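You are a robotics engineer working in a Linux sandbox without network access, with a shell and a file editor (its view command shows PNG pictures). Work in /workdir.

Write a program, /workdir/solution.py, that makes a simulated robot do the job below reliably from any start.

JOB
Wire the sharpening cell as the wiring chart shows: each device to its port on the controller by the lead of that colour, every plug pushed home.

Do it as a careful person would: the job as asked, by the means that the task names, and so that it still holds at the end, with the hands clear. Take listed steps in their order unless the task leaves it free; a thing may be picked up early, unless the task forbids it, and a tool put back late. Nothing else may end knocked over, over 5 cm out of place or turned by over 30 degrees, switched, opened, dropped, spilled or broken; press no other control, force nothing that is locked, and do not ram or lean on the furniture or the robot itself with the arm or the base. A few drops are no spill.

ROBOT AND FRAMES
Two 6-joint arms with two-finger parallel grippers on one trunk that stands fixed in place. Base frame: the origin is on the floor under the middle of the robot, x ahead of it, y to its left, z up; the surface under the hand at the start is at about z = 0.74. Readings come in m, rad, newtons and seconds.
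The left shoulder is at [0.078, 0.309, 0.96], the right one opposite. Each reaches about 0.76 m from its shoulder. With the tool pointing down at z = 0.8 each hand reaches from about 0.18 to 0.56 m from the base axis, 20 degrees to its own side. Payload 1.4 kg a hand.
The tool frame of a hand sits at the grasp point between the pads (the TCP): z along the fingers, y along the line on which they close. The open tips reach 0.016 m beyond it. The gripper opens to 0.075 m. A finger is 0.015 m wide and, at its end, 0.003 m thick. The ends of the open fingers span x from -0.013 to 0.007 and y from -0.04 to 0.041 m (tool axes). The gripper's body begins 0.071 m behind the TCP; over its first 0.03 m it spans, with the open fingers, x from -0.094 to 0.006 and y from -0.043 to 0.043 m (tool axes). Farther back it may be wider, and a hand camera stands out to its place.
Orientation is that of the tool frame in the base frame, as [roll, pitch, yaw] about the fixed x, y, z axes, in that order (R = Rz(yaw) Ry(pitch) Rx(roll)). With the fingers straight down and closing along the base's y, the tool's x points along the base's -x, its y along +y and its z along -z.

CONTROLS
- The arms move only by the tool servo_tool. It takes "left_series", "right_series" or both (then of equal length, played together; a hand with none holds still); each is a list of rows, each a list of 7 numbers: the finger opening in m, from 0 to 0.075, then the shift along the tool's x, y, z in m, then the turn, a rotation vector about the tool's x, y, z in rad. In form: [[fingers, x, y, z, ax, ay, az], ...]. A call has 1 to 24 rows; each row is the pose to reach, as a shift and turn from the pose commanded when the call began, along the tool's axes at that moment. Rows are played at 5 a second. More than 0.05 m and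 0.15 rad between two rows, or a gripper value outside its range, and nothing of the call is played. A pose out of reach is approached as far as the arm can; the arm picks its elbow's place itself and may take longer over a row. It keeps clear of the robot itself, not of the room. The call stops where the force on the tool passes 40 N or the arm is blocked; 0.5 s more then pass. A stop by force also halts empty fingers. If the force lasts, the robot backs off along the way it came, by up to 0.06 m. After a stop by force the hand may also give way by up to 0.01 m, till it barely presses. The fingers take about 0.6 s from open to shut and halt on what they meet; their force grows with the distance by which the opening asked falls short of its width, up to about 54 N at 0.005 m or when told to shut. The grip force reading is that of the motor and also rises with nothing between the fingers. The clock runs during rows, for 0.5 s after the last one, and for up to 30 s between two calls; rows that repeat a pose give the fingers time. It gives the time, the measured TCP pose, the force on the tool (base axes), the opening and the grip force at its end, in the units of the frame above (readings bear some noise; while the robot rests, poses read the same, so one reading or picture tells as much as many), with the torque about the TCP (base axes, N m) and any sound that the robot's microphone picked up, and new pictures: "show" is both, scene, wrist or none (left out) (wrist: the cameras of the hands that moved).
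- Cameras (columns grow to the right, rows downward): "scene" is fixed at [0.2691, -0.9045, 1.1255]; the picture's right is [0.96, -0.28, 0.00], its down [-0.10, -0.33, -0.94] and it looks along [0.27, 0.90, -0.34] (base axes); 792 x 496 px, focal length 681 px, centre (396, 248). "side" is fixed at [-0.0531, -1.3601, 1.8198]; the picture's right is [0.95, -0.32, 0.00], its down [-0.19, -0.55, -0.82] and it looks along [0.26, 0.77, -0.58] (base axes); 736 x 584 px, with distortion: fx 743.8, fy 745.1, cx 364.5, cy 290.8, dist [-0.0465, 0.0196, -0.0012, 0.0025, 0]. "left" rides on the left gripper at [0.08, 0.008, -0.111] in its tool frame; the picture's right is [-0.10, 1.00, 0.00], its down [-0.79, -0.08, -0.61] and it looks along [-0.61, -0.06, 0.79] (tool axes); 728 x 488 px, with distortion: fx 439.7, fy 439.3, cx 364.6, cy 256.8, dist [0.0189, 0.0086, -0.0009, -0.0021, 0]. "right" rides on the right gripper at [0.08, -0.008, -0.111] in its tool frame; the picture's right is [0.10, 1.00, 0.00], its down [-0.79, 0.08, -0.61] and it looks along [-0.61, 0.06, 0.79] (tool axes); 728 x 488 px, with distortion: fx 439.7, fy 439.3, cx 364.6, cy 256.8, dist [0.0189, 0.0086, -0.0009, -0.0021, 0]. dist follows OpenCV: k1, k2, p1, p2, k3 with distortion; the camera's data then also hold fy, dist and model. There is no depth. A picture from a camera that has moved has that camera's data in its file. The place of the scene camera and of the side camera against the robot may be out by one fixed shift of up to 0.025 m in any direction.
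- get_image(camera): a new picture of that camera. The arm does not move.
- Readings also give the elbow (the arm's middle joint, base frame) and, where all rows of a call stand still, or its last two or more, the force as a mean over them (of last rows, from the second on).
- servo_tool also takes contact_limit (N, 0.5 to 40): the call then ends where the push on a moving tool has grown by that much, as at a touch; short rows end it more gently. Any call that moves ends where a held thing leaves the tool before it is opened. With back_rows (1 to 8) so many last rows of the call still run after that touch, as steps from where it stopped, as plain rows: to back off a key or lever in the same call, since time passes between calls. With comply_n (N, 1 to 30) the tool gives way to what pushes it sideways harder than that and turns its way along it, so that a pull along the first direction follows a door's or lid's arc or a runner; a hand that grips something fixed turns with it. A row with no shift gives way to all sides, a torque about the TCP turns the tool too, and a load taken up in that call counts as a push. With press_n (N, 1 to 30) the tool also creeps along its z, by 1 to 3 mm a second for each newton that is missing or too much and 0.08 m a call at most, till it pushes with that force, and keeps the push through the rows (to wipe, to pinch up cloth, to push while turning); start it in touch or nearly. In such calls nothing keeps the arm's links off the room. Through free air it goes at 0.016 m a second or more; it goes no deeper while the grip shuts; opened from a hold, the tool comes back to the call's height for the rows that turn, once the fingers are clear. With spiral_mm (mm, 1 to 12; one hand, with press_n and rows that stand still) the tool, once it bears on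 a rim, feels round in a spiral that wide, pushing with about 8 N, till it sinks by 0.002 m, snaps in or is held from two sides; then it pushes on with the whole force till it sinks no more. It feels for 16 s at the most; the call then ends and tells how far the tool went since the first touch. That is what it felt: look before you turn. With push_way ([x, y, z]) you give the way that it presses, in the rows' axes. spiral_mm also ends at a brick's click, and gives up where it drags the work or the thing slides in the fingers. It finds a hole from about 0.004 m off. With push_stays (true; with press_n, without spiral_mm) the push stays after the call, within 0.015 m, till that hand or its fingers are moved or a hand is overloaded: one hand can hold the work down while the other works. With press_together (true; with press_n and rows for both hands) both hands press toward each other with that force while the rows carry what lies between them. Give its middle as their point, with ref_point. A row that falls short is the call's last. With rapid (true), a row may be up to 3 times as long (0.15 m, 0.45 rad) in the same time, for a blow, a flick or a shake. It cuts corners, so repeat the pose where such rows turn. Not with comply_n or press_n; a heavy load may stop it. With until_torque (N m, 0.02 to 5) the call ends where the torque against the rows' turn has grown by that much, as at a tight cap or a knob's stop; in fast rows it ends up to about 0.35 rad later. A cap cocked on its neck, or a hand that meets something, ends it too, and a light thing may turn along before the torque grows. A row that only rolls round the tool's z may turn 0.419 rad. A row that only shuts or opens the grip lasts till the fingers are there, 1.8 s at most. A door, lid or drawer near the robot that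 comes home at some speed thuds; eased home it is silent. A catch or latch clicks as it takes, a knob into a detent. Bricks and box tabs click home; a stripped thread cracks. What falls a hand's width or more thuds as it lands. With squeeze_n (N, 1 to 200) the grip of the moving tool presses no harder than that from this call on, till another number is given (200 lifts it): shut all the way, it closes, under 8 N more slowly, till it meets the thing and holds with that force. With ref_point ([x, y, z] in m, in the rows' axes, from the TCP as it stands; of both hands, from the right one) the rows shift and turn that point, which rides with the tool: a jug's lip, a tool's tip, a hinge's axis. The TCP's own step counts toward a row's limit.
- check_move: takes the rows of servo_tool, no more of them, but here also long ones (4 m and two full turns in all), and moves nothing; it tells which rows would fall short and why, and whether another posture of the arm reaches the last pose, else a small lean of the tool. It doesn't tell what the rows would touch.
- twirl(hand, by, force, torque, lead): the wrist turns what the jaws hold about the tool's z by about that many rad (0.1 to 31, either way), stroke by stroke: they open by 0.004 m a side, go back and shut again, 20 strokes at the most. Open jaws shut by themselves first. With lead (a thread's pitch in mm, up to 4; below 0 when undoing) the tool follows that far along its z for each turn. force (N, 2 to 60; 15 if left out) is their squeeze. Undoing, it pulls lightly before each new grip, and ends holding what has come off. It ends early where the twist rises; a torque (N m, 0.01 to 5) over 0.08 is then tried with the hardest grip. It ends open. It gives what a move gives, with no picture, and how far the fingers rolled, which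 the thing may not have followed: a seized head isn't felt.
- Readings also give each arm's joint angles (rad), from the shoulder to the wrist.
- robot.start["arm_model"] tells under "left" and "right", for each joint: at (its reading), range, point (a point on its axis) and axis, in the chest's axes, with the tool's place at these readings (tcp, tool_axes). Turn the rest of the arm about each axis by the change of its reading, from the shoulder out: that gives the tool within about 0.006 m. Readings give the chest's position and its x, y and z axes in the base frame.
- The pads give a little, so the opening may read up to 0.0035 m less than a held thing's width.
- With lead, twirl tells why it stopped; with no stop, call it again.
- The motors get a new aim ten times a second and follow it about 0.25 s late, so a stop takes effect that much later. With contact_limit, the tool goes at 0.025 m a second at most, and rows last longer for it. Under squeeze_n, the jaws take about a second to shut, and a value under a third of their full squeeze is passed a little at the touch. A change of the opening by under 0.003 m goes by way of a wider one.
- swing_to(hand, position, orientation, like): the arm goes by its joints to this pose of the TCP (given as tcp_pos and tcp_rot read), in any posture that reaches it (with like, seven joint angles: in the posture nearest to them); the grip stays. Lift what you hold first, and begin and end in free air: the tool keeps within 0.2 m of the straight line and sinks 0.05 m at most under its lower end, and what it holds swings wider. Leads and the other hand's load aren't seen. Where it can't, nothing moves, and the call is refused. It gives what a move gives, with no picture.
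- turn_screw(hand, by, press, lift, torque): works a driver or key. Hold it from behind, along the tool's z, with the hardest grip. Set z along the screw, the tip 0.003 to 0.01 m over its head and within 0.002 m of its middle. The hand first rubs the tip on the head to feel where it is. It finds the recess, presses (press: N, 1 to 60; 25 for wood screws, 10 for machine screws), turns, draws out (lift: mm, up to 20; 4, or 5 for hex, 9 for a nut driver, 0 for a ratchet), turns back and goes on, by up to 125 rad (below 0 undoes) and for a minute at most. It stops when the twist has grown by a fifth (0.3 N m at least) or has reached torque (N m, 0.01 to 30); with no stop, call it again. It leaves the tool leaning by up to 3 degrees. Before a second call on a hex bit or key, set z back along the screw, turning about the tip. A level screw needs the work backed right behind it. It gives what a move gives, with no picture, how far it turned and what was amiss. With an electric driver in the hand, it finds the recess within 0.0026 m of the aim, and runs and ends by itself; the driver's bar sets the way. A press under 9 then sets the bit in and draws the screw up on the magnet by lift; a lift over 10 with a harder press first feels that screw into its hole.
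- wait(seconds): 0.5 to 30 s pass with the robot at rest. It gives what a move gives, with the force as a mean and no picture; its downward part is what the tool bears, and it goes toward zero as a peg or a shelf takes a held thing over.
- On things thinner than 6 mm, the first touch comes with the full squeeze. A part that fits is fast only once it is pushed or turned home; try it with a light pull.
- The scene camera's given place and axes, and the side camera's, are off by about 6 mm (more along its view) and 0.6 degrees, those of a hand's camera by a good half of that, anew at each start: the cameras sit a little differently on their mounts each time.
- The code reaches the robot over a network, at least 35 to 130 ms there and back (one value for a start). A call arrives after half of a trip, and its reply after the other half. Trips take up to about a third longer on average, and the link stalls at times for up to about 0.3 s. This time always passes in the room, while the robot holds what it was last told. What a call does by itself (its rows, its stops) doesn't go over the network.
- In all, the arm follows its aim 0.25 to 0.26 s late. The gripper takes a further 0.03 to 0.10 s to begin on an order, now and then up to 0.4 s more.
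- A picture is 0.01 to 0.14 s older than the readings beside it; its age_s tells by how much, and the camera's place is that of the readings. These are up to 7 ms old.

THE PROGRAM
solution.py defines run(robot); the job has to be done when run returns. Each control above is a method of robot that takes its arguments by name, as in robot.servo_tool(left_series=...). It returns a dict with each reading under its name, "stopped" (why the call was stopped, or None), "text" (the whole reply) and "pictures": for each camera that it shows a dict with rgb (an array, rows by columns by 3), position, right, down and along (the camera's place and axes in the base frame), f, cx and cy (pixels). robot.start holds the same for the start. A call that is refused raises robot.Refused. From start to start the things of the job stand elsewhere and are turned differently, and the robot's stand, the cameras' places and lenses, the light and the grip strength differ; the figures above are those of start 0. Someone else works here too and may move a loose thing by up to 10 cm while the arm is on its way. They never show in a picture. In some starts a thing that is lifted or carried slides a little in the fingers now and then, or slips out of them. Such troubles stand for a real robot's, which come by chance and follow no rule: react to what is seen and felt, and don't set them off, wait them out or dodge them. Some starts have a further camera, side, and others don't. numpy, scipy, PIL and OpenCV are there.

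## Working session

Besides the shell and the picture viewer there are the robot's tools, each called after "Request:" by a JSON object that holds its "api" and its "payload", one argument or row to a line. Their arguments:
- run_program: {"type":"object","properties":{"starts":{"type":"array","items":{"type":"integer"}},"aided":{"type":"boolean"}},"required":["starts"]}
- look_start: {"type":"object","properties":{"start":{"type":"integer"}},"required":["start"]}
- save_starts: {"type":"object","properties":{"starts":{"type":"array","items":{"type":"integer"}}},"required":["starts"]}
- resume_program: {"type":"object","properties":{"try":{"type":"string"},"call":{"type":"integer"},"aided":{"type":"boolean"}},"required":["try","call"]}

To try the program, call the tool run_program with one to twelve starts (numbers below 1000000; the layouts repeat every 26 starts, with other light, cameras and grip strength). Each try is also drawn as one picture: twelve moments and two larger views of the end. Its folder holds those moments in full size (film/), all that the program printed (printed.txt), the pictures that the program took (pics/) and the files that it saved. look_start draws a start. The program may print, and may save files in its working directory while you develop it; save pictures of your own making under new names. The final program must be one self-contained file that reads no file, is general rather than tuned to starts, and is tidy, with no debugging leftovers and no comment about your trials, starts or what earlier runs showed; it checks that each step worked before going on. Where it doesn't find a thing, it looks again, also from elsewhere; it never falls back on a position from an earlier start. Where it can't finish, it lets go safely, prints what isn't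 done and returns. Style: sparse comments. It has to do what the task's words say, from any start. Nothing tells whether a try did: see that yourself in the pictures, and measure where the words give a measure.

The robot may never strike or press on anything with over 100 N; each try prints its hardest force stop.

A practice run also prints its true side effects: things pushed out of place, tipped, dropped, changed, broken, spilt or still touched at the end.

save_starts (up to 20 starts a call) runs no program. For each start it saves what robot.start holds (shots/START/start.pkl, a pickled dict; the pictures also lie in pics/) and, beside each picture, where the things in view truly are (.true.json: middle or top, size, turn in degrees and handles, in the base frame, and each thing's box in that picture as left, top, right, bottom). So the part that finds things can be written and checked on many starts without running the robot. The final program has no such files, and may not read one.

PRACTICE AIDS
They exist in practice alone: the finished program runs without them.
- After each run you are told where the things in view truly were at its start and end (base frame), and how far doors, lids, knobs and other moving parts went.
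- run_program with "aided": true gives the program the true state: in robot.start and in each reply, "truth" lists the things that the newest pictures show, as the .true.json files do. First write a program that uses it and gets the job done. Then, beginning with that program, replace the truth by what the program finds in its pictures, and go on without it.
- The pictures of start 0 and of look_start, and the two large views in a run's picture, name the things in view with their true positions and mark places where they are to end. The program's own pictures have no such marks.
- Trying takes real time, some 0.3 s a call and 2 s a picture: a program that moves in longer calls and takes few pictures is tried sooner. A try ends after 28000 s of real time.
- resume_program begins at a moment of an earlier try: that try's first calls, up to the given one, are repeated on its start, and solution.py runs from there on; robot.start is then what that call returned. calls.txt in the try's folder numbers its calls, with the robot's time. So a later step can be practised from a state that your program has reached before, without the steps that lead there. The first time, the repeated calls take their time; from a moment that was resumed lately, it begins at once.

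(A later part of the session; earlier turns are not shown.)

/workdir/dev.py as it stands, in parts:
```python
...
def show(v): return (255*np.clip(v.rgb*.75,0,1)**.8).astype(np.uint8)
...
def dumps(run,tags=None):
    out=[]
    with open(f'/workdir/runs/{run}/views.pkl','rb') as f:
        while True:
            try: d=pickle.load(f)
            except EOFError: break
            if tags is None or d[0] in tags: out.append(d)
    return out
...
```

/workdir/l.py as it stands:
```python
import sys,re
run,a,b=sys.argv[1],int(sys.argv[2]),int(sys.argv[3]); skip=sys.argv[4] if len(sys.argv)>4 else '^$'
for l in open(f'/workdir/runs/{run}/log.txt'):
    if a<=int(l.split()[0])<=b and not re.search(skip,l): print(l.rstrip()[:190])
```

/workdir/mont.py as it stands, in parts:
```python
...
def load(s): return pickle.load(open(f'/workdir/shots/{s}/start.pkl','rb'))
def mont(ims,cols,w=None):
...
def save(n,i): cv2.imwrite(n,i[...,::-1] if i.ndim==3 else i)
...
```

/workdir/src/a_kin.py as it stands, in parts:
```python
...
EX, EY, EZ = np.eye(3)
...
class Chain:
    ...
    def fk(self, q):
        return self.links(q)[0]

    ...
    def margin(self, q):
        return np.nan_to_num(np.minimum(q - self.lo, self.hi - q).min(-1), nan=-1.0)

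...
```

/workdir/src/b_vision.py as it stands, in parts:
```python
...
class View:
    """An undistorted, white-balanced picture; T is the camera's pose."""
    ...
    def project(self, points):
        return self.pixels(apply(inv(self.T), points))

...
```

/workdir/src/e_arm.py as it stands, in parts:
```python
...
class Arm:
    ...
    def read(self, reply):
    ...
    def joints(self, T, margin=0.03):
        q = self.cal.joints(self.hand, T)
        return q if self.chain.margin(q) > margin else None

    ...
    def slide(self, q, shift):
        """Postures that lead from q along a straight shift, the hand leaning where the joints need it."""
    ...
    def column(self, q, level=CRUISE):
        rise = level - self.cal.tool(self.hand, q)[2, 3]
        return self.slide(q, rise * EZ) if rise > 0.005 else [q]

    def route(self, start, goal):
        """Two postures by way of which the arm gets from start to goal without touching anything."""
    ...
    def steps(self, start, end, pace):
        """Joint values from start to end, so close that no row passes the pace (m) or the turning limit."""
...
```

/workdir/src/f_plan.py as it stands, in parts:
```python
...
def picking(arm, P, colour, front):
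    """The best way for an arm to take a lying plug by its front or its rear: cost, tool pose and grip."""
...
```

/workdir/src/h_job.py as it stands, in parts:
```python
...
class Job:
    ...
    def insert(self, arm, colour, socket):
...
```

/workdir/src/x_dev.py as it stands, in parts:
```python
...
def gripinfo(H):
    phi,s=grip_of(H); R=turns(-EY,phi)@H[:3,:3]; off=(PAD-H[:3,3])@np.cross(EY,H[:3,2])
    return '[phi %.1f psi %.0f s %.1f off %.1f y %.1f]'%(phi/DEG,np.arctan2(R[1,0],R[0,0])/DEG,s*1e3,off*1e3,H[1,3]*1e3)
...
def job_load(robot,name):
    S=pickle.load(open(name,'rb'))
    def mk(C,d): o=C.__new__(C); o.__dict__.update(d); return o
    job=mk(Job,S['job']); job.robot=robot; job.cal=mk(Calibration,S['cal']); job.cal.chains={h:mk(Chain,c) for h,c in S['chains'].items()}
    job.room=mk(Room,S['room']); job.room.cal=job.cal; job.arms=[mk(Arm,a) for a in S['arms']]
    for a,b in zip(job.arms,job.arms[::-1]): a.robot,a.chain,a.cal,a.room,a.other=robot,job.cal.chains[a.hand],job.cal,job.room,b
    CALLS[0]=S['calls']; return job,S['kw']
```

View /workdir/tmp/a.png

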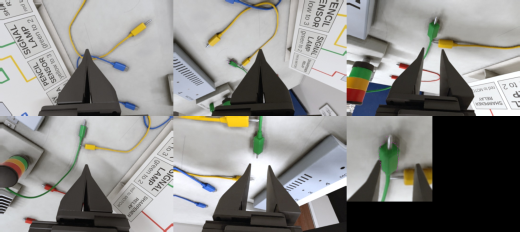

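```bash
cd /workdir; cat m.py mont.py; python3 m.py tmp/a.png 3 1560 runs/021_start1/d0130_find.jpg runs/021_start1/d0133_find.jpg runs/021_start1/d0138_hover.jpg runs/021_start1/d0144_find.jpg runs/021_start1/d015*_hover.jpg runs/021_start1/d0155_low.jpg runs/021_start1/d0410_find.jpg runs/021_start1/d041*_hover.jpg runs/021_start1/d0471_find.jpg
```

```text
import sys,cv2
from mont import *
# m.py out cols width files...
ims=[cv2.imread(f)[...,::-1] for f in sys.argv[4:]]
save(sys.argv[1],mont(ims,int(sys.argv[2]),int(sys.argv[3]) or None))
import pickle,sys,numpy as np,cv2
def load(s): return pickle.load(open(f'/workdir/shots/{s}/start.pkl','rb'))
def mont(ims,cols,w=None):
    H=max(i.shape[0] for i in ims);W=max(i.shape[1] for i in ims)
    rows=(len(ims)+cols-1)//cols
    o=np.zeros((H*rows,W*cols,3),np.uint8)
    for k,i in enumerate(ims):
        if i.ndim==2: i=np.dstack([i]*3)
        o[(k//cols)*H:(k//cols)*H+i.shape[0],(k%cols)*W:(k%cols)*W+i.shape[1]]=i
    if w: o=cv2.resize(o,(w,int(o.shape[0]*w/o.shape[1])),interpolation=cv2.INTER_AREA)
    return o
def save(n,i): cv2.imwrite(n,i[...,::-1] if i.ndim==3 else i)
if __name__=='__main__':
    cam=sys.argv[1]; ss=[int(x) for x in sys.argv[3:]]
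    ims=[]
    for s in ss:
        i=load(s)['pictures'][cam]['rgb'].copy()
        cv2.putText(i,str(s),(10,30),0,1,(255,0,255),2); ims.append(i)
    save(sys.argv[2],mont(ims,2))
def plot(series,w=500,h=330,title='',xl=None,yl=None,lines=True):
    im=np.full((h,w,3),255,np.uint8)
    X=np.concatenate([s[0] for s in series]);Y=np.concatenate([s[1] for s in series])
    x0,x1=xl or (X.min(),X.max());y0,y1=yl or (Y.min(),Y.max())
    f=lambda x,y:(int(40+(x-x0)/(x1-x0+1e-12)*(w-50)),int(h-20-(y-y0)/(y1-y0+1e-12)*(h-45)))
    cols=[(220,0,0),(0,150,0),(0,0,220),(200,120,0),(160,0,160),(0,150,150),(0,0,0)]
    if y0<0<y1: cv2.line(im,f(x0,0),f(x1,0),(190,190,190))
    if x0<0<x1: cv2.line(im,f(0,y0),f(0,y1),(190,190,190))
    for k,(x,y) in enumerate(series):
        p=[f(a,b) for a,b in zip(x,y)]
        for a in p: cv2.circle(im,a,2,cols[k%7],-1)
        if lines:
            for a,b in zip(p,p[1:]): cv2.line(im,a,b,cols[k%7],1,cv2.LINE_AA)
    for t,p in [(title,(50,14)),(f'{y1:.3g}',(0,28)),(f'{y0:.3g}',(0,h-20)),(f'{x0:.3g}',(40,h-4)),(f'{x1:.3g}',(w-45,h-4))]: cv2.putText(im,t,p,0,.42,(0,0,0),1,cv2.LINE_AA)
    return im[ WARN:0@0.038] global loadsave.cpp:275 findDecoder imread_('runs/021_start1/d015*_hover.jpg'): can't open/read file: check file path/integrity
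Traceback (most recent call last):
  File "/workdir/m.py", line 4, in <module>
    ims=[cv2.imread(f)[...,::-1] for f in sys.argv[4:]]
         ~~~~~~~~~~~~~^^^^^^^^^^
TypeError: 'NoneType' object is not subscriptable
```

View /workdir/tmp/a.png

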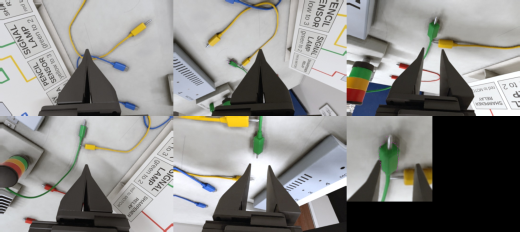

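```bash
cd /workdir; cat > m.py <<'E'
import sys,cv2,os
from mont import *
# m.py out cols total_width files...
ims=[]
for f in sys.argv[4:]:
    if os.path.exists(f):
        i=cv2.imread(f)[...,::-1].copy(); cv2.putText(i,os.path.basename(f)[:-4],(4,16),0,.55,(255,0,255),1,cv2.LINE_AA); ims.append(i)
save(sys.argv[1],mont(ims,int(sys.argv[2]),int(sys.argv[3]) or None))
E
R=runs/021_start1; python3 m.py tmp/a.png 3 1560 $R/d0130_find.jpg $R/d0133_find.jpg $R/d0138_hover.jpg $R/d0144_find.jpg $R/d014*_hover.jpg $R/d0155_low.jpg $R/d0410_find.jpg $R/d041*_hover.jpg $R/d0471_find.jpg
```

```text
(no output)
```

View /workdir/tmp/a.png

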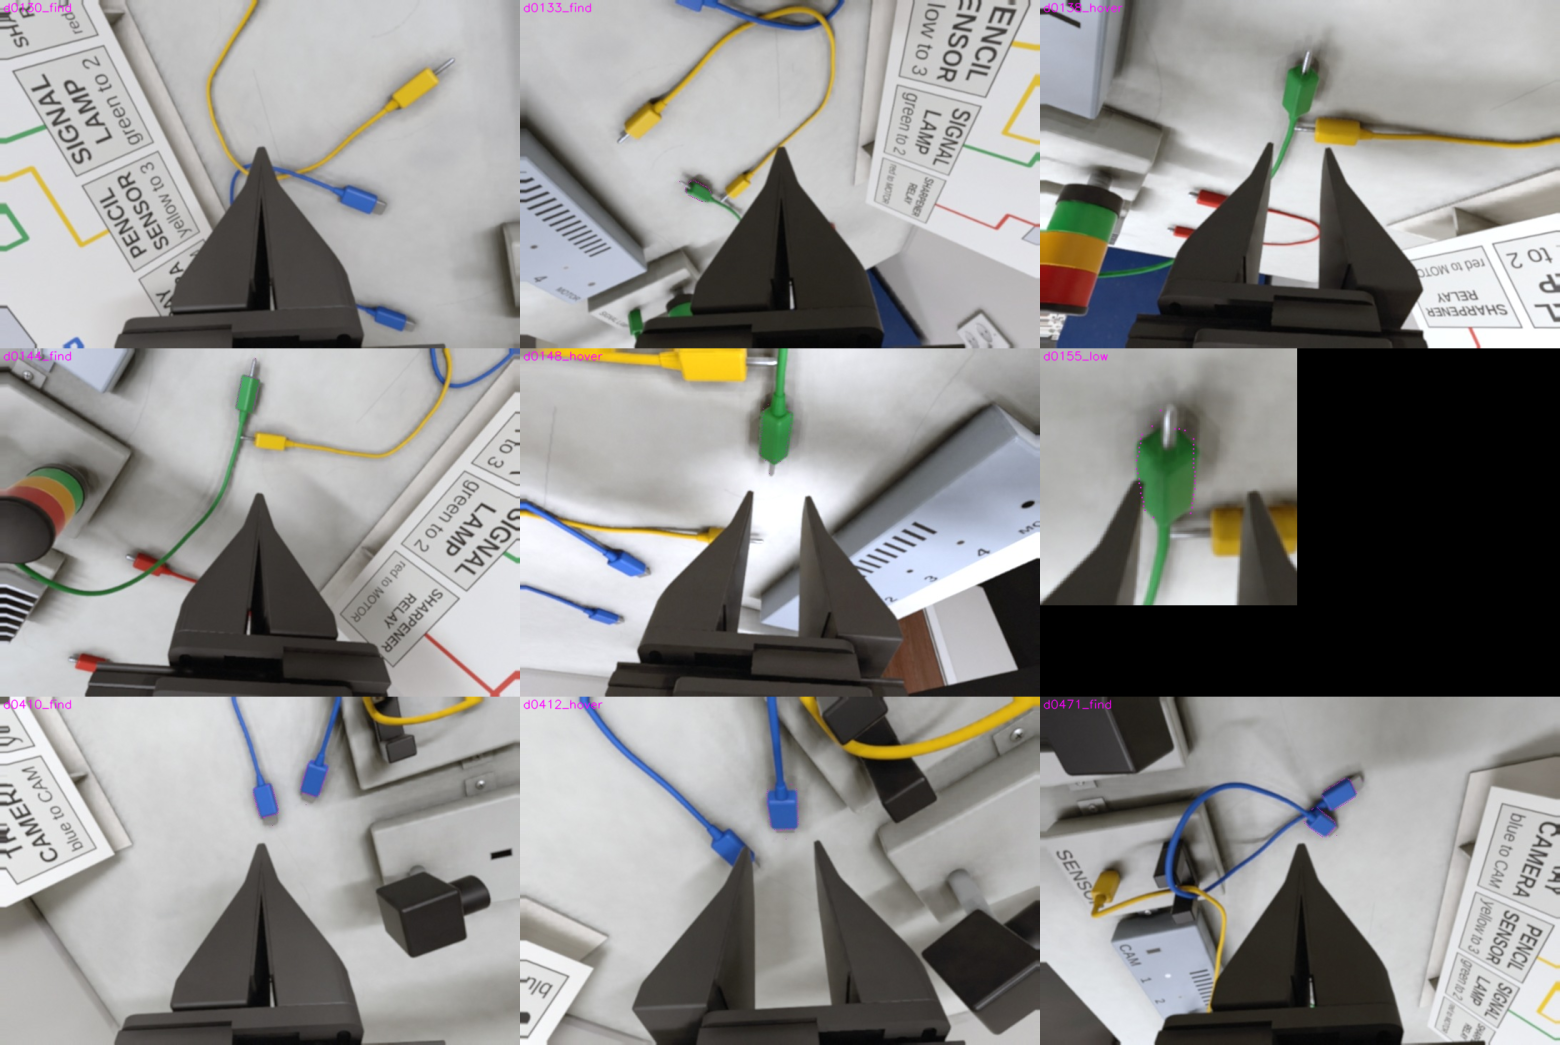

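```bash
cd /workdir; python3 l.py 021_start2 150 520 'down|press|over \(|sight|in hand: ' | cut -c1-170 | grep -v 'in hand left' | head -70; ls runs/021_start2 | grep -E '^d0(3|4)' | tr '\n' ' '
```

```text
 150 meet left 1.19 (0.443 -0.075 0.942) (-0.182 0.939 -0.293) [phi 30.0 psi 180 s -5.5 off 0.0 y 0.0]
 161 take (-1.2 -6.9 -3.5) 13.45 0.52 0
 165 take (1.1 1.7 0.3) 0.95 0.46 0
 168 shut right [phi 30.2 psi 180 s -5.4 off -0.5 y 0.0] 0.0119 None
 174 in hand right [phi 30.2 psi 180 s -5.4 off -0.5 y 0.0] -> [phi 30.2 psi 180 s -6.3 off -2.1 y 0.5] 0.70 0.0119
 174 insert green 2 right 0.09913
 177 in hand right [phi 30.2 psi 180 s -6.3 off -2.1 y 0.5] -> [phi 30.2 psi 180 s -6.2 off -2.0 y 0.4] 0.68 0.0118
 179 in hand right [phi 30.2 psi 180 s -6.2 off -2.0 y 0.4] -> [phi 30.2 psi 180 s -6.2 off -2.0 y 0.4] 0.68 0.0118
 191 in hand right [phi 30.2 psi 180 s -6.2 off -2.0 y 0.4] -> [phi 30.2 psi 180 s -6.1 off -2.0 y 0.3] 0.68 0.0118
 202 in hand right [phi 30.2 psi 180 s -6.1 off -2.0 y 0.3] -> [phi 30.2 psi 180 s -6.1 off -2.0 y 0.4] 0.68 0.0118
 214 level -2.92
 217 in hand right [phi 30.2 psi 180 s -6.1 off -2.0 y 0.4] -> [phi 30.2 psi 180 s -6.1 off -2.1 y 0.4] 0.68 0.0118
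 231 in hand right [phi 30.2 psi 180 s -6.1 off -2.1 y 0.4] -> [phi 30.2 psi 180 s -6.0 off -2.1 y 0.3] 0.68 0.0118
 234    ! servo_tool None {'heard': 'snap'}
 240 DONE green 2
 243 find yellow 0 ['(0.581 0.102 0.747)'] TRUE [0.59, 0.105, 0.746] t90 y162.0 z[0.74, 0.753] [0.436, -0.124, 0.776] t80 y-153.0 z[0.763, 0.789]
 246 find yellow 1 ['(0.581 0.102 0.747)'] TRUE [0.59, 0.105, 0.746] t90 y162.0 z[0.74, 0.753] [0.436, -0.124, 0.776] t80 y-153.0 z[0.763, 0.789]
 249 find yellow 2 ['(0.581 0.102 0.747)'] TRUE [0.59, 0.105, 0.746] t90 y162.0 z[0.74, 0.753] [0.436, -0.124, 0.776] t80 y-153.0 z[0.763, 0.789]
 249 plan yellow sensor 0.85 (0.581 0.102 0.747) (0.306 0.952 -0.011) left True
 255 low (0.790 -0.503 -0.649) 1.00 TRUE (-5.9 -2.8 -0.1) tilt 90 yaw 162.0
 262 touch (-0.4 -0.6 -1.8)
 263 shut left [phi -75.0 psi -180 s 10.8 off -2.0 y 0.0] 0.012 None
 265 meet left 1.53 (0.467 0.160 0.901) (0.122 0.899 -0.420) [phi 35.0 psi 90 s -5.5 off 0.0 y 0.0]
 273 take (2.2 -0.3 0.8) 1.85 0.66 0
 276 take (1.0 -0.6 -1.1) 0.85 0.51 0
 283 shut right [phi 35.0 psi 90 s -5.4 off -0.4 y 0.0] 0.0124 None
 288 in hand right [phi 35.0 psi 90 s -5.4 off -0.4 y 0.0] -> [phi 34.9 psi 90 s -5.0 off -0.6 y 0.1] 0.61 0.0124
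 288 insert yellow sensor right 0.26
 291 in hand right [phi 34.9 psi 90 s -5.0 off -0.6 y 0.1] -> [phi 34.9 psi 90 s -5.0 off -0.6 y 0.2] 0.61 0.0123
 293 in hand right [phi 34.9 psi 90 s -5.0 off -0.6 y 0.2] -> [phi 34.9 psi 90 s -5.0 off -0.7 y 0.2] 0.63 0.0123
 303 in hand right [phi 34.9 psi 90 s -5.0 off -0.7 y 0.2] -> [phi 34.9 psi 90 s -5.1 off -0.6 y 0.2] 0.63 0.0123
 311 in hand right [phi 34.9 psi 90 s -5.1 off -0.6 y 0.2] -> [phi 34.9 psi 90 s -5.0 off -0.6 y 0.2] 0.63 0.0123
 311 SETBACK yellow sensor the right arm cannot reach a pose
 323 find yellow 0 ['(0.552 0.107 0.747)'] TRUE [0.558, 0.109, 0.746] t90 y-148.0 z[0.74, 0.753] [0.443, -0.116, 0.776] t85 y-156.0 z[0.767, 0.785]
 326 find yellow 1 ['(0.552 0.107 0.747)'] TRUE [0.558, 0.109, 0.746] t90 y-148.0 z[0.74, 0.753] [0.443, -0.116, 0.776] t85 y-156.0 z[0.767, 0.785]
 329 find yellow 2 ['(0.552 0.107 0.747)'] TRUE [0.558, 0.109, 0.746] t90 y-148.0 z[0.74, 0.753] [0.443, -0.116, 0.776] t85 y-156.0 z[0.767, 0.785]
 329 plan yellow sensor 0.29 (0.552 0.107 0.747) (-0.209 0.978 0.005) left True
 338 low (0.126 0.244 -0.161) 1.00 TRUE (-5.2 3.5 0.2) tilt 90 yaw -148.0
 342 touch (1.5 -2.0 -2.1)
 343 shut left [phi 115.1 psi 0 s 9.3 off -0.3 y -0.0] 0.0119 None
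 345 meet left 2.26 (0.438 0.143 0.924) (-0.738 0.674 -0.039) [phi 40.0 psi 90 s -7.5 off -0.0 y 0.0]
 354 take (0.1 -6.2 -1.1) 1.74 0.51 0.01111
 359 take (1.3 0.3 0.9) 1.23 0.46 0.04494
 363 shut right [phi 40.1 psi 90 s -7.6 off -0.4 y 0.0] 0.0126 None
 368 in hand right [phi 40.1 psi 90 s -7.6 off -0.4 y 0.0] -> [phi 35.2 psi 90 s 3.4 off -2.1 y 0.9] 0.22 0.0126
 368 insert yellow sensor right 0.27
 371 in hand right [phi 35.2 psi 90 s 3.4 off -2.1 y 0.9] -> [phi 36.0 psi 90 s 0.3 off -1.6 y 0.7] 0.03922 0.0119
 371 SETBACK yellow sensor the yellow plug is not seen in the fingers
 383 find yellow 0 ['(0.555 0.140 0.747)'] TRUE [0.562, 0.143, 0.75] t86 y138.0 z[0.739, 0.761] [0.404, -0.008, 0.777] t91 y-104.0 z[0.77, 0.784]
 386 find yellow 1 ['(0.555 0.140 0.747)', '(0.400 -0.010 0.777)'] TRUE [0.562, 0.143, 0.75] t86 y138.0 z[0.739, 0.761] [0.404, -0.008, 0.777] t91 y-104.0 z[0.77, 0.784]
 386 plan yellow 3 0.10 (0.400 -0.010 0.777) (-0.981 0.192 0.005) left True
 389 SETBACK yellow 3 the yellow plug is no longer where it was
 395 find yellow 0 ['(0.555 0.140 0.747)'] TRUE [0.562, 0.143, 0.75] t86 y138.0 z[0.739, 0.761] [0.404, -0.008, 0.777] t91 y-104.0 z[0.77, 0.784]
 398 find yellow 1 ['(0.555 0.140 0.747)', '(0.400 -0.011 0.777)'] TRUE [0.562, 0.143, 0.75] t86 y138.0 z[0.739, 0.761] [0.404, -0.008, 0.777] t91 y-104.0 z[0.77, 0.784]
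 398 plan yellow 3 0.10 (0.400 -0.011 0.777) (-0.983 0.181 0.002) left True
 401 SETBACK yellow 3 the yellow plug is no longer where it was
 407 find blue 0 ['(0.536 0.180 0.745)'] TRUE [0.601, 0.308, 0.745] t90 y-116.0 z[0.74, 0.75] [0.541, 0.182, 0.745] t90 y-114.0 z[0.74, 0.75]
 410 find blue 1 ['(0.536 0.180 0.745)', '(0.593 0.308 0.745)'] TRUE [0.601, 0.308, 0.745] t90 y-116.0 z[0.74, 0.75] [0.541, 0.182, 0.745] t90 y-114.0 z[0.74, 0.75]
 410 plan blue camera 3.18 (0.536 0.180 0.745) (-0.914 0.406 0.002) left False
 416 low (-0.061 -0.073 -0.175) 1.00 TRUE (-5.8 0.7 -0.3) tilt 90 yaw -114.0
 420 touch (-0.8 1.2 -1.9)
 421 shut left [phi 99.9 psi 0 s -6.8 off 0.7 y -0.0] 0.016 None
 423 meet left 2.48 (0.484 0.212 0.953) (-0.577 -0.662 0.479) [phi 150.0 psi 180 s 11.0 off -0.0 y 0.0]
 431 take (3.8 -1.5 1.0) 1.06 0.64 0
 438 take (-0.374 0.008 -0.049) 3.15 0.61 0
 442 shut right [phi 150.2 psi -180 s 10.5 off 0.1 y -0.0] 0.022 None
 442 SETBACK blue camera the blue plug was not gripped
 457 find blue 0 ['(0.573 0.327 0.745)', '(0.508 0.231 0.745)'] TRUE [0.578, 0.329, 0.745] t90 y-119.0 z[0.74, 0.75] [0.513, 0.232, 0.745] t90 y-127.0 z[0.74, 0.75]
 457 plan blue camera 3.25 (0.508 0.231 0.745) (-0.799 0.601 0.001) left False
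 463 low (0.560 0.974 -0.194) 1.00 TRUE (-5.2 -0.8 -0.2) tilt 90 yaw -127.0
d0303_hand.jpg d0303_socket.jpg d0311_hand.jpg d0311_socket.jpg d0323_find.jpg d0326_find.jpg d0329_find.jpg d0333_hover.jpg d0338_low.jpg d0345_hand.jpg d0348_hand.jpg d0354_take.jpg d0359_take.jpg d0368_hand.jpg d0371_hand.jpg d0383_find.jpg d0386_find.jpg d0389_hover.jpg d0395_find.jpg d0398_find.jpg d0401_hover.jpg d0407_find.jpg d0410_find.jpg d0412_hover.jpg d0416_low.jpg d0423_hand.jpg d0426_hand.jpg d0431_take.jpg d0438_take.jpg d0457_find.jpg d0460_hover.jpg d0463_low.jpg d0470_hand.jpg d0473_hand.jpg d0480_take.jpg d0488_take.jpg 
```

```bash
cd /workdir; R=runs/021_start2; python3 m.py tmp/a.png 4 1600 $R/d0359_take.jpg $R/d0368_hand.jpg $R/d0371_hand.jpg $R/d0431_take.jpg $R/d0438_take.jpg $R/d0488_take.jpg $R/d0249_find.jpg $R/d0389_hover.jpg
```

```text
(no output)
```

View /workdir/tmp/a.png

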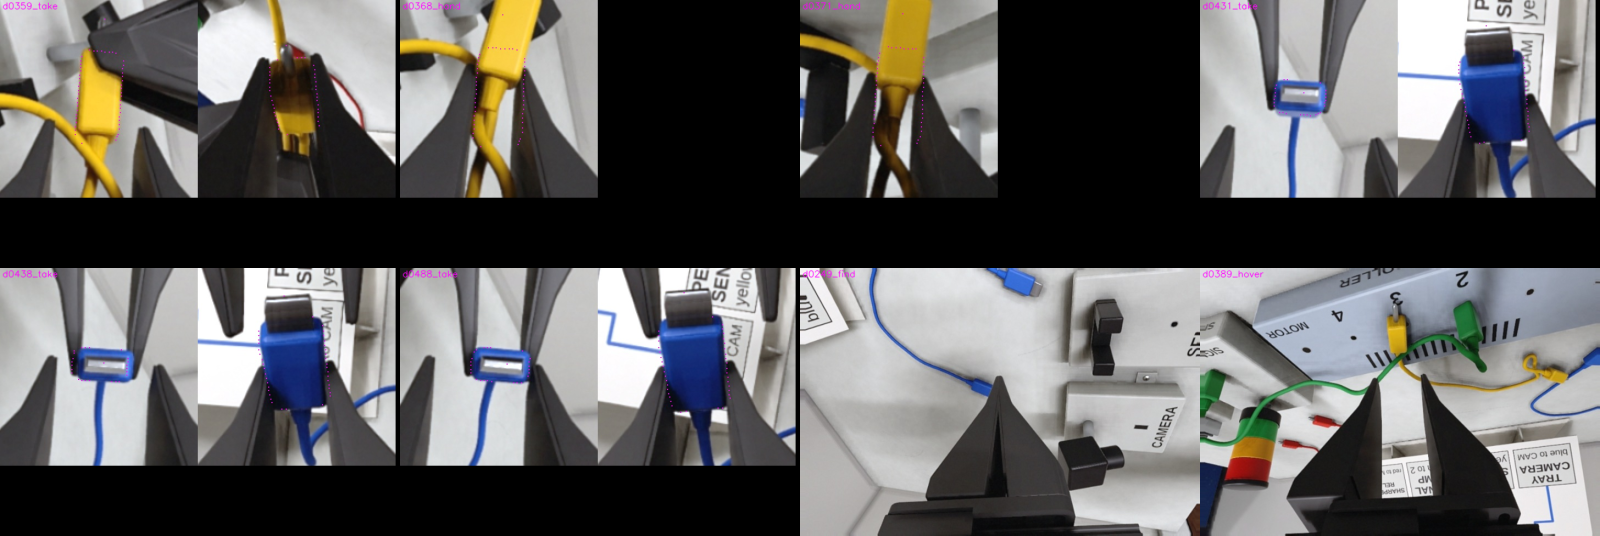

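```bash
cd /workdir; R=runs/021_start1; sed -n '426,430p;486,493p' $R/calls.txt | cut -c1-260; ls $R | grep -v jpg | grep -v '^s0'; ls $R/film; cat $R/printed.txt | head; ls shots | tr '\n' ' '
```

```text
426 613.5 s servo_tool
427 613.6 s get_image
428 618.4 s servo_tool
429 622.3 s servo_tool
430 623.7 s servo_tool
486 717.8 s servo_tool
487 717.9 s get_image
488 722.6 s servo_tool
489 724.0 s servo_tool
490 726.2 s servo_tool
491 730.5 s servo_tool
492 732.1 s servo_tool
493 733.6 s servo_tool
calls.txt
film
film.png
log.txt
pics
printed.txt
solution.py
views.pkl
00_0s.png
01_35s.png
02_88s.png
03_125s.png
04_177s.png
05_283s.png
06_394s.png
07_604s.png
08_713s.png
09_838s.png
10_1034s.png
11_1203s.png
plugged: ['3', 'MOTOR', 'lamp', 'relay', 'sensor']
0 1 10 11 12 13 14 15 16 17 18 19 2 20 21 22 23 24 25 26 27 28 29 3 30 31 4 5 6 7 8 9 
```

```bash
cd /workdir; ls runs/021_start1/s0*; cat > tmp/b1.py <<'E'
import sys; sys.path.insert(0,'/workdir')
from dev import *
exec(open('/workdir/src/x_dev.py').read())
import os; os.chdir('/workdir/tmp')
job,kw=job_load(None,'/workdir/runs/021_start1/s0485.pkl'); print(kw)
D=[d for d in dumps('021_start1',['find']) if d[3][0]['call']==487][0]
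v=D[3][0]; print(v['hand'],v['q'])
arm=job.arms[0]; arm.q=v['q']; arm.aim_q=v['q']
Ps=[v['T']@C for C in D[2]]
for P in Ps:
    c,T,H=picking(arm,P,'blue',True); print(P[:3,3],c,gripinfo(H),arm.joints(T))
P=Ps[1]; c,T,H=picking(arm,P,'blue',True)
q=arm.joints(T,0); up,down=arm.column(arm.q),arm.column(arm.slide(q,.055*EZ)[-1])[::-1]
arm.opening=.03
path=up[1:]+arm.route(up[-1],down[0])+down
last=arm.q; n=0
for g in path:
    n+=len(arm.steps(last,g,.035)); last=g; print(n,g,arm.chain.fk(g)[:3,3],arm.chain.margin(g))
print(arm.chain.lo,arm.chain.hi)
E
python3 tmp/b1.py
```

```text
runs/021_start1/s0028.pkl
runs/021_start1/s0073.pkl
runs/021_start1/s0127.pkl
runs/021_start1/s0142.pkl
runs/021_start1/s0165.pkl
runs/021_start1/s0214.pkl
runs/021_start1/s0272.pkl
runs/021_start1/s0292.pkl
runs/021_start1/s0346.pkl
runs/021_start1/s0407.pkl
runs/021_start1/s0437.pkl
runs/021_start1/s0466.pkl
runs/021_start1/s0485.pkl
runs/021_start1/s0493.pkl
runs/021_start1/s0561.pkl
runs/021_start1/s0645.pkl
runs/021_start1/s0672.pkl
runs/021_start1/s0722.pkl
runs/021_start1/s0734.pkl
runs/021_start1/s0775.pkl
{'colour': 'blue', 'socket': 'CAM'}
left [-0.006  0.872  0.958  1.184  1.291  1.629]
[0.614 0.155 0.745] 3.0493156276194577 [phi -70.0 psi 180 s 11.0 off -0.0 y 0.0] [ 0.295  1.275  0.706  0.792  1.56  -0.581]
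[0.605 0.188 0.745] 1.650288500686587 [phi -70.0 psi 180 s 11.0 off -0.0 y 0.0] [0.163 1.286 0.662 0.911 1.697 0.78 ]
1 [-0.006  0.869  0.928  1.215  1.291  1.629] [0.566 0.215 0.914] 0.32041048583957576
4 [0.05  0.93  0.792 1.205 1.426 1.346] [0.579 0.207 0.911] 0.3313492093257524
7 [0.106 0.991 0.657 1.194 1.561 1.063] [0.593 0.203 0.91 ] 0.21645050627061885
10 [0.163 1.053 0.521 1.183 1.696 0.78 ] [0.608 0.2   0.913] 0.0809873740379064
11 [0.163 1.085 0.521 1.173 1.696 0.78 ] [0.608 0.2   0.896] 0.0809873740379064
12 [0.163 1.117 0.521 1.161 1.696 0.78 ] [0.609 0.2   0.88 ] 0.0809873740379064
13 [0.163 1.149 0.521 1.147 1.696 0.78 ] [0.609 0.2   0.863] 0.0809873740379064
14 [0.163 1.182 0.521 1.13  1.696 0.78 ] [0.61  0.2   0.846] 0.0809873740379064
15 [0.163 1.214 0.521 1.112 1.697 0.78 ] [0.61  0.199 0.829] 0.0809873740379064
16 [0.163 1.223 0.571 1.058 1.697 0.78 ] [0.611 0.199 0.813] 0.130536051286745
[-2.583 -1.536  0.44  -1.536  0.035 -2.059] [3.019 2.059 3.054 1.536 3.107 2.059]
```

```bash
cd /workdir; python3 - <<'E'
import json
for t in json.load(open('shots/1/pics/000_scene.true.json'))['things']:
    if 'lead' in t['name'] or 'blue' in t['name']: print(json.dumps(t)[:420])
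from mont import *
ims=[]
for s in range(26):
    P=load(s)['pictures']
    k='side' if 'side' in P else 'scene'
    print(s,list(P),np.round(P['scene']['position'],2),end=' | ')
E
```

```text
{"name": "blue lead", "centre": [0.682, 0.117, 0.743], "corners": [[0.709, 0.049, 0.742], [0.721, 0.152, 0.742], [0.612, 0.219, 0.745], [0.605, 0.078, 0.747]], "top_z": 0.747, "box": [404, 228, 505, 257]}
{"name": "blue plug", "centre": [0.593, 0.228, 0.745], "size": [0.017, 0.01, 0.046], "yaw": -115.0, "tilt": 90, "foot_top_z": [0.74, 0.75], "box": [378, 225, 404, 233]}
{"name": "blue plug", "centre": [0.588, 0.09, 0.746], "size": [0.017, 0.01, 0.046], "yaw": -126.0, "tilt": 87, "foot_top_z": [0.74, 0.752], "box": [409, 248, 439, 257]}
{"name": "yellow lead", "centre": [0.647, -0.003, 0.744], "corners": [[0.601, -0.099, 0.746], [0.7, -0.033, 0.743], [0.672, 0.056, 0.745], [0.546, 0.019, 0.746]], "top_z": 0.747, "box": [423, 250, 532, 292]}
{"name": "green lead", "centre": [0.71, -0.16, 0.744], "corners": [[0.728, -0.23, 0.743], [0.737, -0.097, 0.743], [0.68, -0.041, 0.747], [0.62, -0.176, 0.746]], "top_z": 0.747, "box": [522, 268, 645, 323]}
{"name": "red lead", "centre": [0.664, -0.338, 0.743], "corners": [[0.588, -0.414, 0.746], [0.705, -0.383, 0.742], [0.696, -0.283, 0.742], [0.578, -0.275, 0.746]], "top_z": 0.747, "box": [569, 335, 731, 411]}
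0 ['scene', 'right', 'left', 'side'] [ 0.27 -0.9   1.13] | 1 ['scene', 'right', 'left', 'side'] [ 0.13 -0.81  1.11] | 2 ['scene', 'right', 'left', 'side'] [ 0.03 -0.7   1.06] | 3 ['scene', 'right', 'left', 'side'] [ 0.27 -0.78  1.14] | 4 ['scene', 'right', 'left', 'side'] [ 0.08 -0.92  1.07] | 5 ['scene', 'right', 'left', 'side'] [-0.03 -0.65  1.25] | 6 ['scene', 'right', 'left', 'side'] [ 0.12 -0.74  1.21] | 7 ['scene', 'right', 'left', 'side'] [ 0.2  -0.84  1.1 ] | 8 ['scene', 'right', 'left', 'side'] [ 0.22 -0.89  1.06] | 9 ['scene', 'right', 'left', 'side'] [ 0.08 -0.75  1.2 ] | 10 ['scene', 'right', 'left', 'side'] [ 0.13 -0.84  1.13] | 11 ['scene', 'right', 'left', 'side'] [ 0.13 -0.88  1.1 ] | 12 ['scene', 'right', 'left', 'side'] [-0.01 -0.86  1.1 ] | 13 ['scene', 'right', 'left', 'side'] [ 0.05 -0.67  1.22] | 14 ['scene', 'right', 'left', 'side'] [ 0.14 -0.88  1.27] | 15 ['scene', 'right', 'left', 'side'] [-0.05 -0.78  1.05] | 16 ['scene', 'right', 'left', 'side'] [ 0.12 -0.7   1.08] | 17 ['scene', 'right', 'left', 'side'] [ 0.21 -0.81  1.12] | 18 ['scene', 'right', 'left', 'side'] [ 0.49 -0.92  1.11] | 19 ['scene', 'right', 'left', 'side'] [ 0.36 -0.85  1.1 ] | 20 ['scene', 'right', 'left', 'side'] [0.29 0.11 1.83] | 21 ['scene', 'right', 'left', 'side'] [ 0.08 -0.64  1.2 ] | 22 ['scene', 'right', 'left', 'side'] [ 0.06 -0.71  1.08] | 23 ['scene', 'right', 'left', 'side'] [-0.06 -0.83  1.06] | 24 ['scene', 'right', 'left', 'side'] [ 0.31 -0.09  1.83] | 25 ['scene', 'right', 'left', 'side'] [-0.11 -0.71  1.14] | 
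```

```bash
cd /workdir; cat > tmp/top.py <<'E'
import sys; sys.path.insert(0,'/workdir')
from dev import *
ims=[]
for s in range(26):
    v=View(load(s)['pictures']['side'])
    X,Y=np.meshgrid(np.linspace(.82,.3,170),np.linspace(.45,-.55,320),indexing='ij')
    uv=v.project(np.c_[X.ravel(),Y.ravel(),np.full(X.size,.743)]).reshape(170,320,2).astype(np.float32)
    im=cv2.remap(show(v),uv[...,0],uv[...,1],cv2.INTER_CUBIC); cv2.putText(im,str(s),(3,14),0,.5,(255,0,255),1); ims.append(im)
save('tmp/a.png',mont(ims,5))
E
python3 tmp/top.py
```

```text
(no output)
```

View /workdir/tmp/a.png

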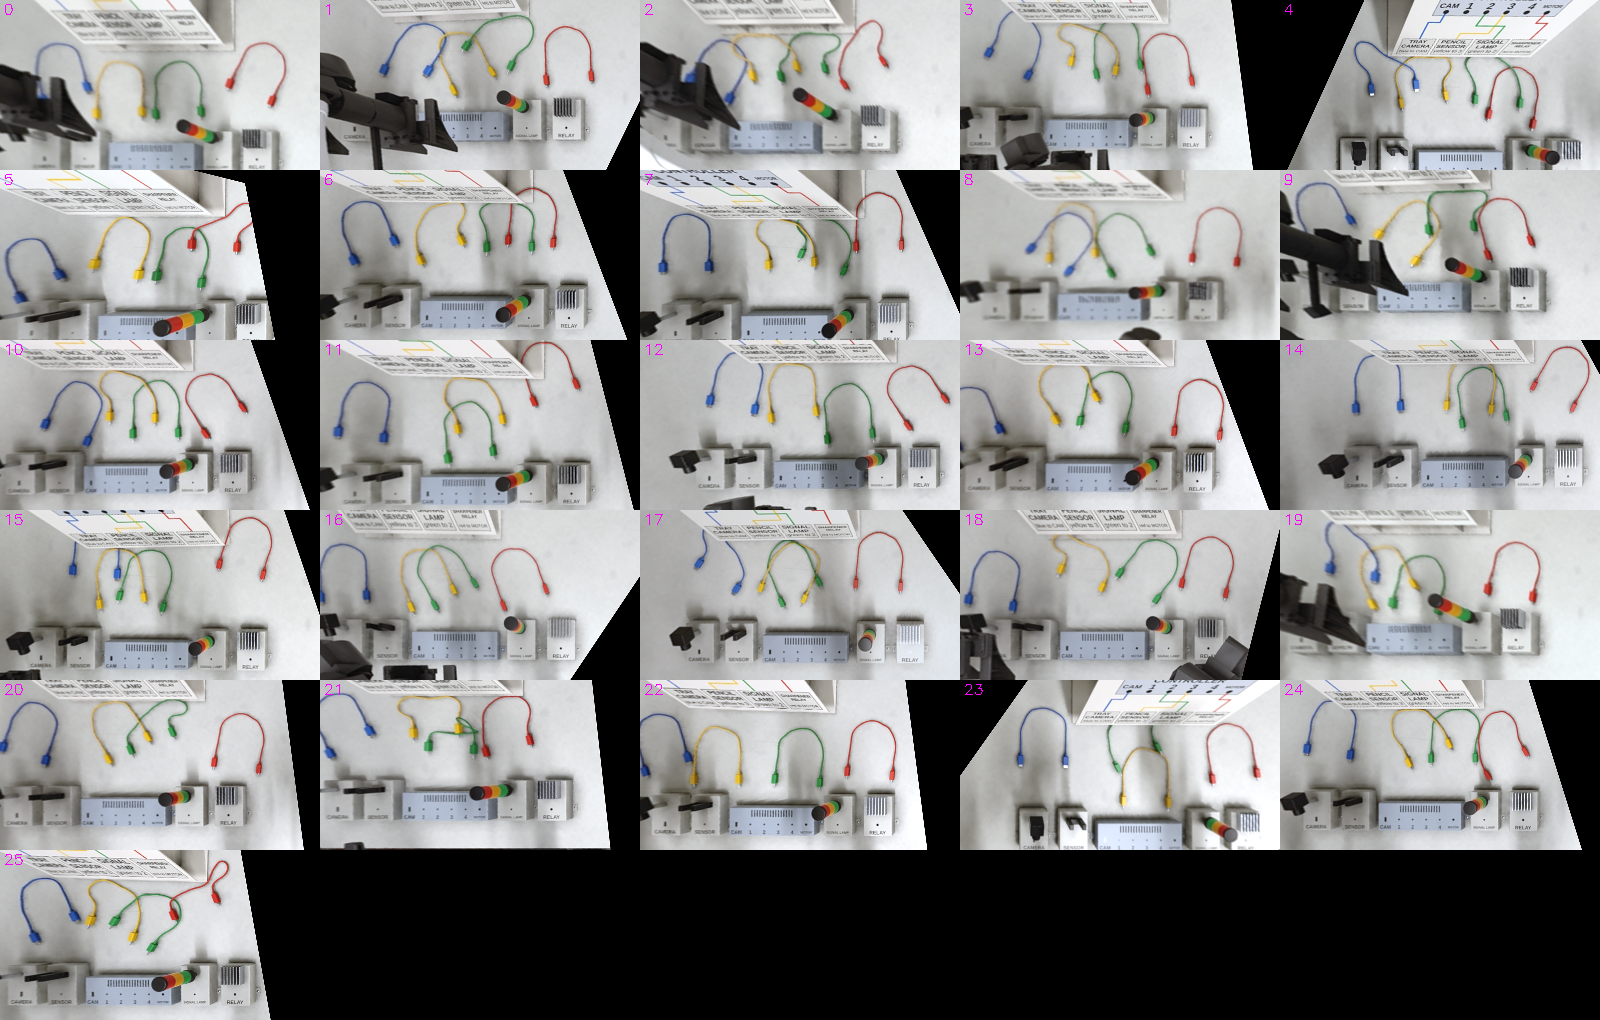

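```bash
cd /workdir; grep -nE 'DONE|SETBACK|find blue|!' runs/021_start0/log.txt | cut -c1-230; echo; grep -E 'find blue|DONE blue' runs/021_start3/log.txt | cut -c1-230
```

```text
31:  94    ! servo_tool None {'heard': 'snap'}
33: 100 DONE green lamp
67: 174    ! servo_tool None {'heard': 'snap'}
69: 180 DONE green 2
101: 243    ! servo_tool None {'heard': 'snap'}
103: 249 DONE yellow sensor
133: 306    ! servo_tool None {'heard': 'snap'}
135: 312 DONE yellow 3
136: 315 find blue 0 ['(0.527 0.143 0.745)'] TRUE [0.493, 0.282, 0.745] t90 y-73.0 z[0.74, 0.75] [0.534, 0.148, 0.745] t90 y-73.0 z[0.74, 0.75]
137: 318 find blue 1 ['(0.527 0.143 0.745)', '(0.484 0.278 0.745)'] TRUE [0.493, 0.282, 0.745] t90 y-73.0 z[0.74, 0.75] [0.534, 0.148, 0.745] t90 y-73.0 z[0.74, 0.75]
195: 416    ! servo_tool None {'heard': 'snap'}
197: 422 DONE blue camera
198: 426 find blue 0 ['(0.472 0.257 0.745)'] TRUE [0.476, 0.263, 0.745] t90 y-115.0 z[0.74, 0.75] [0.305, 0.238, 0.784] t5 y180.0 z[0.761, 0.808]
321: 617 SETBACK blue CAM the blue plug did not go into CAM
322: 629 find blue 0 ['(0.474 0.123 0.745)'] TRUE [0.48, 0.127, 0.752] t61 y-132.0 z[0.737, 0.768] [0.313, 0.242, 0.787] t25 y177.0 z[0.763, 0.812]
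324: 632 SETBACK blue CAM the blue plug is no longer where it was
363: 719    ! servo_tool None {'heard': 'snap'}
365: 725 DONE red relay
380: 766 SETBACK red MOTOR the hands did not meet to pass the red plug
390: 795    ! servo_tool None {'left hand out of reach': 'row 16 (row 16: the arm would meet the other arm; short by 0.023 m and 0.035 rad)'}
391: 796 SETBACK red MOTOR the left arm was stopped on its way
392: 798    ! servo_tool None {'left hand out of reach': 'row 1 (row 1: the arm would meet the other arm; short by 0.007 m and 0.0 rad)'}

 392 find blue 0 ['(0.576 0.214 0.745)', '(0.642 0.333 0.745)'] TRUE [0.657, 0.339, 0.745] t90 y-119.0 z[0.74, 0.75] [0.589, 0.217, 0.745] t90 y-119.0 z[0.74, 0.75]
 482 DONE blue camera
 484 find blue 0 ['(0.592 0.350 0.745)'] TRUE [0.605, 0.352, 0.745] t90 y136.0 z[0.74, 0.751] [0.405, 0.34, 0.784] t0 y-180.0 z[0.761, 0.807]
 554 DONE blue CAM
```

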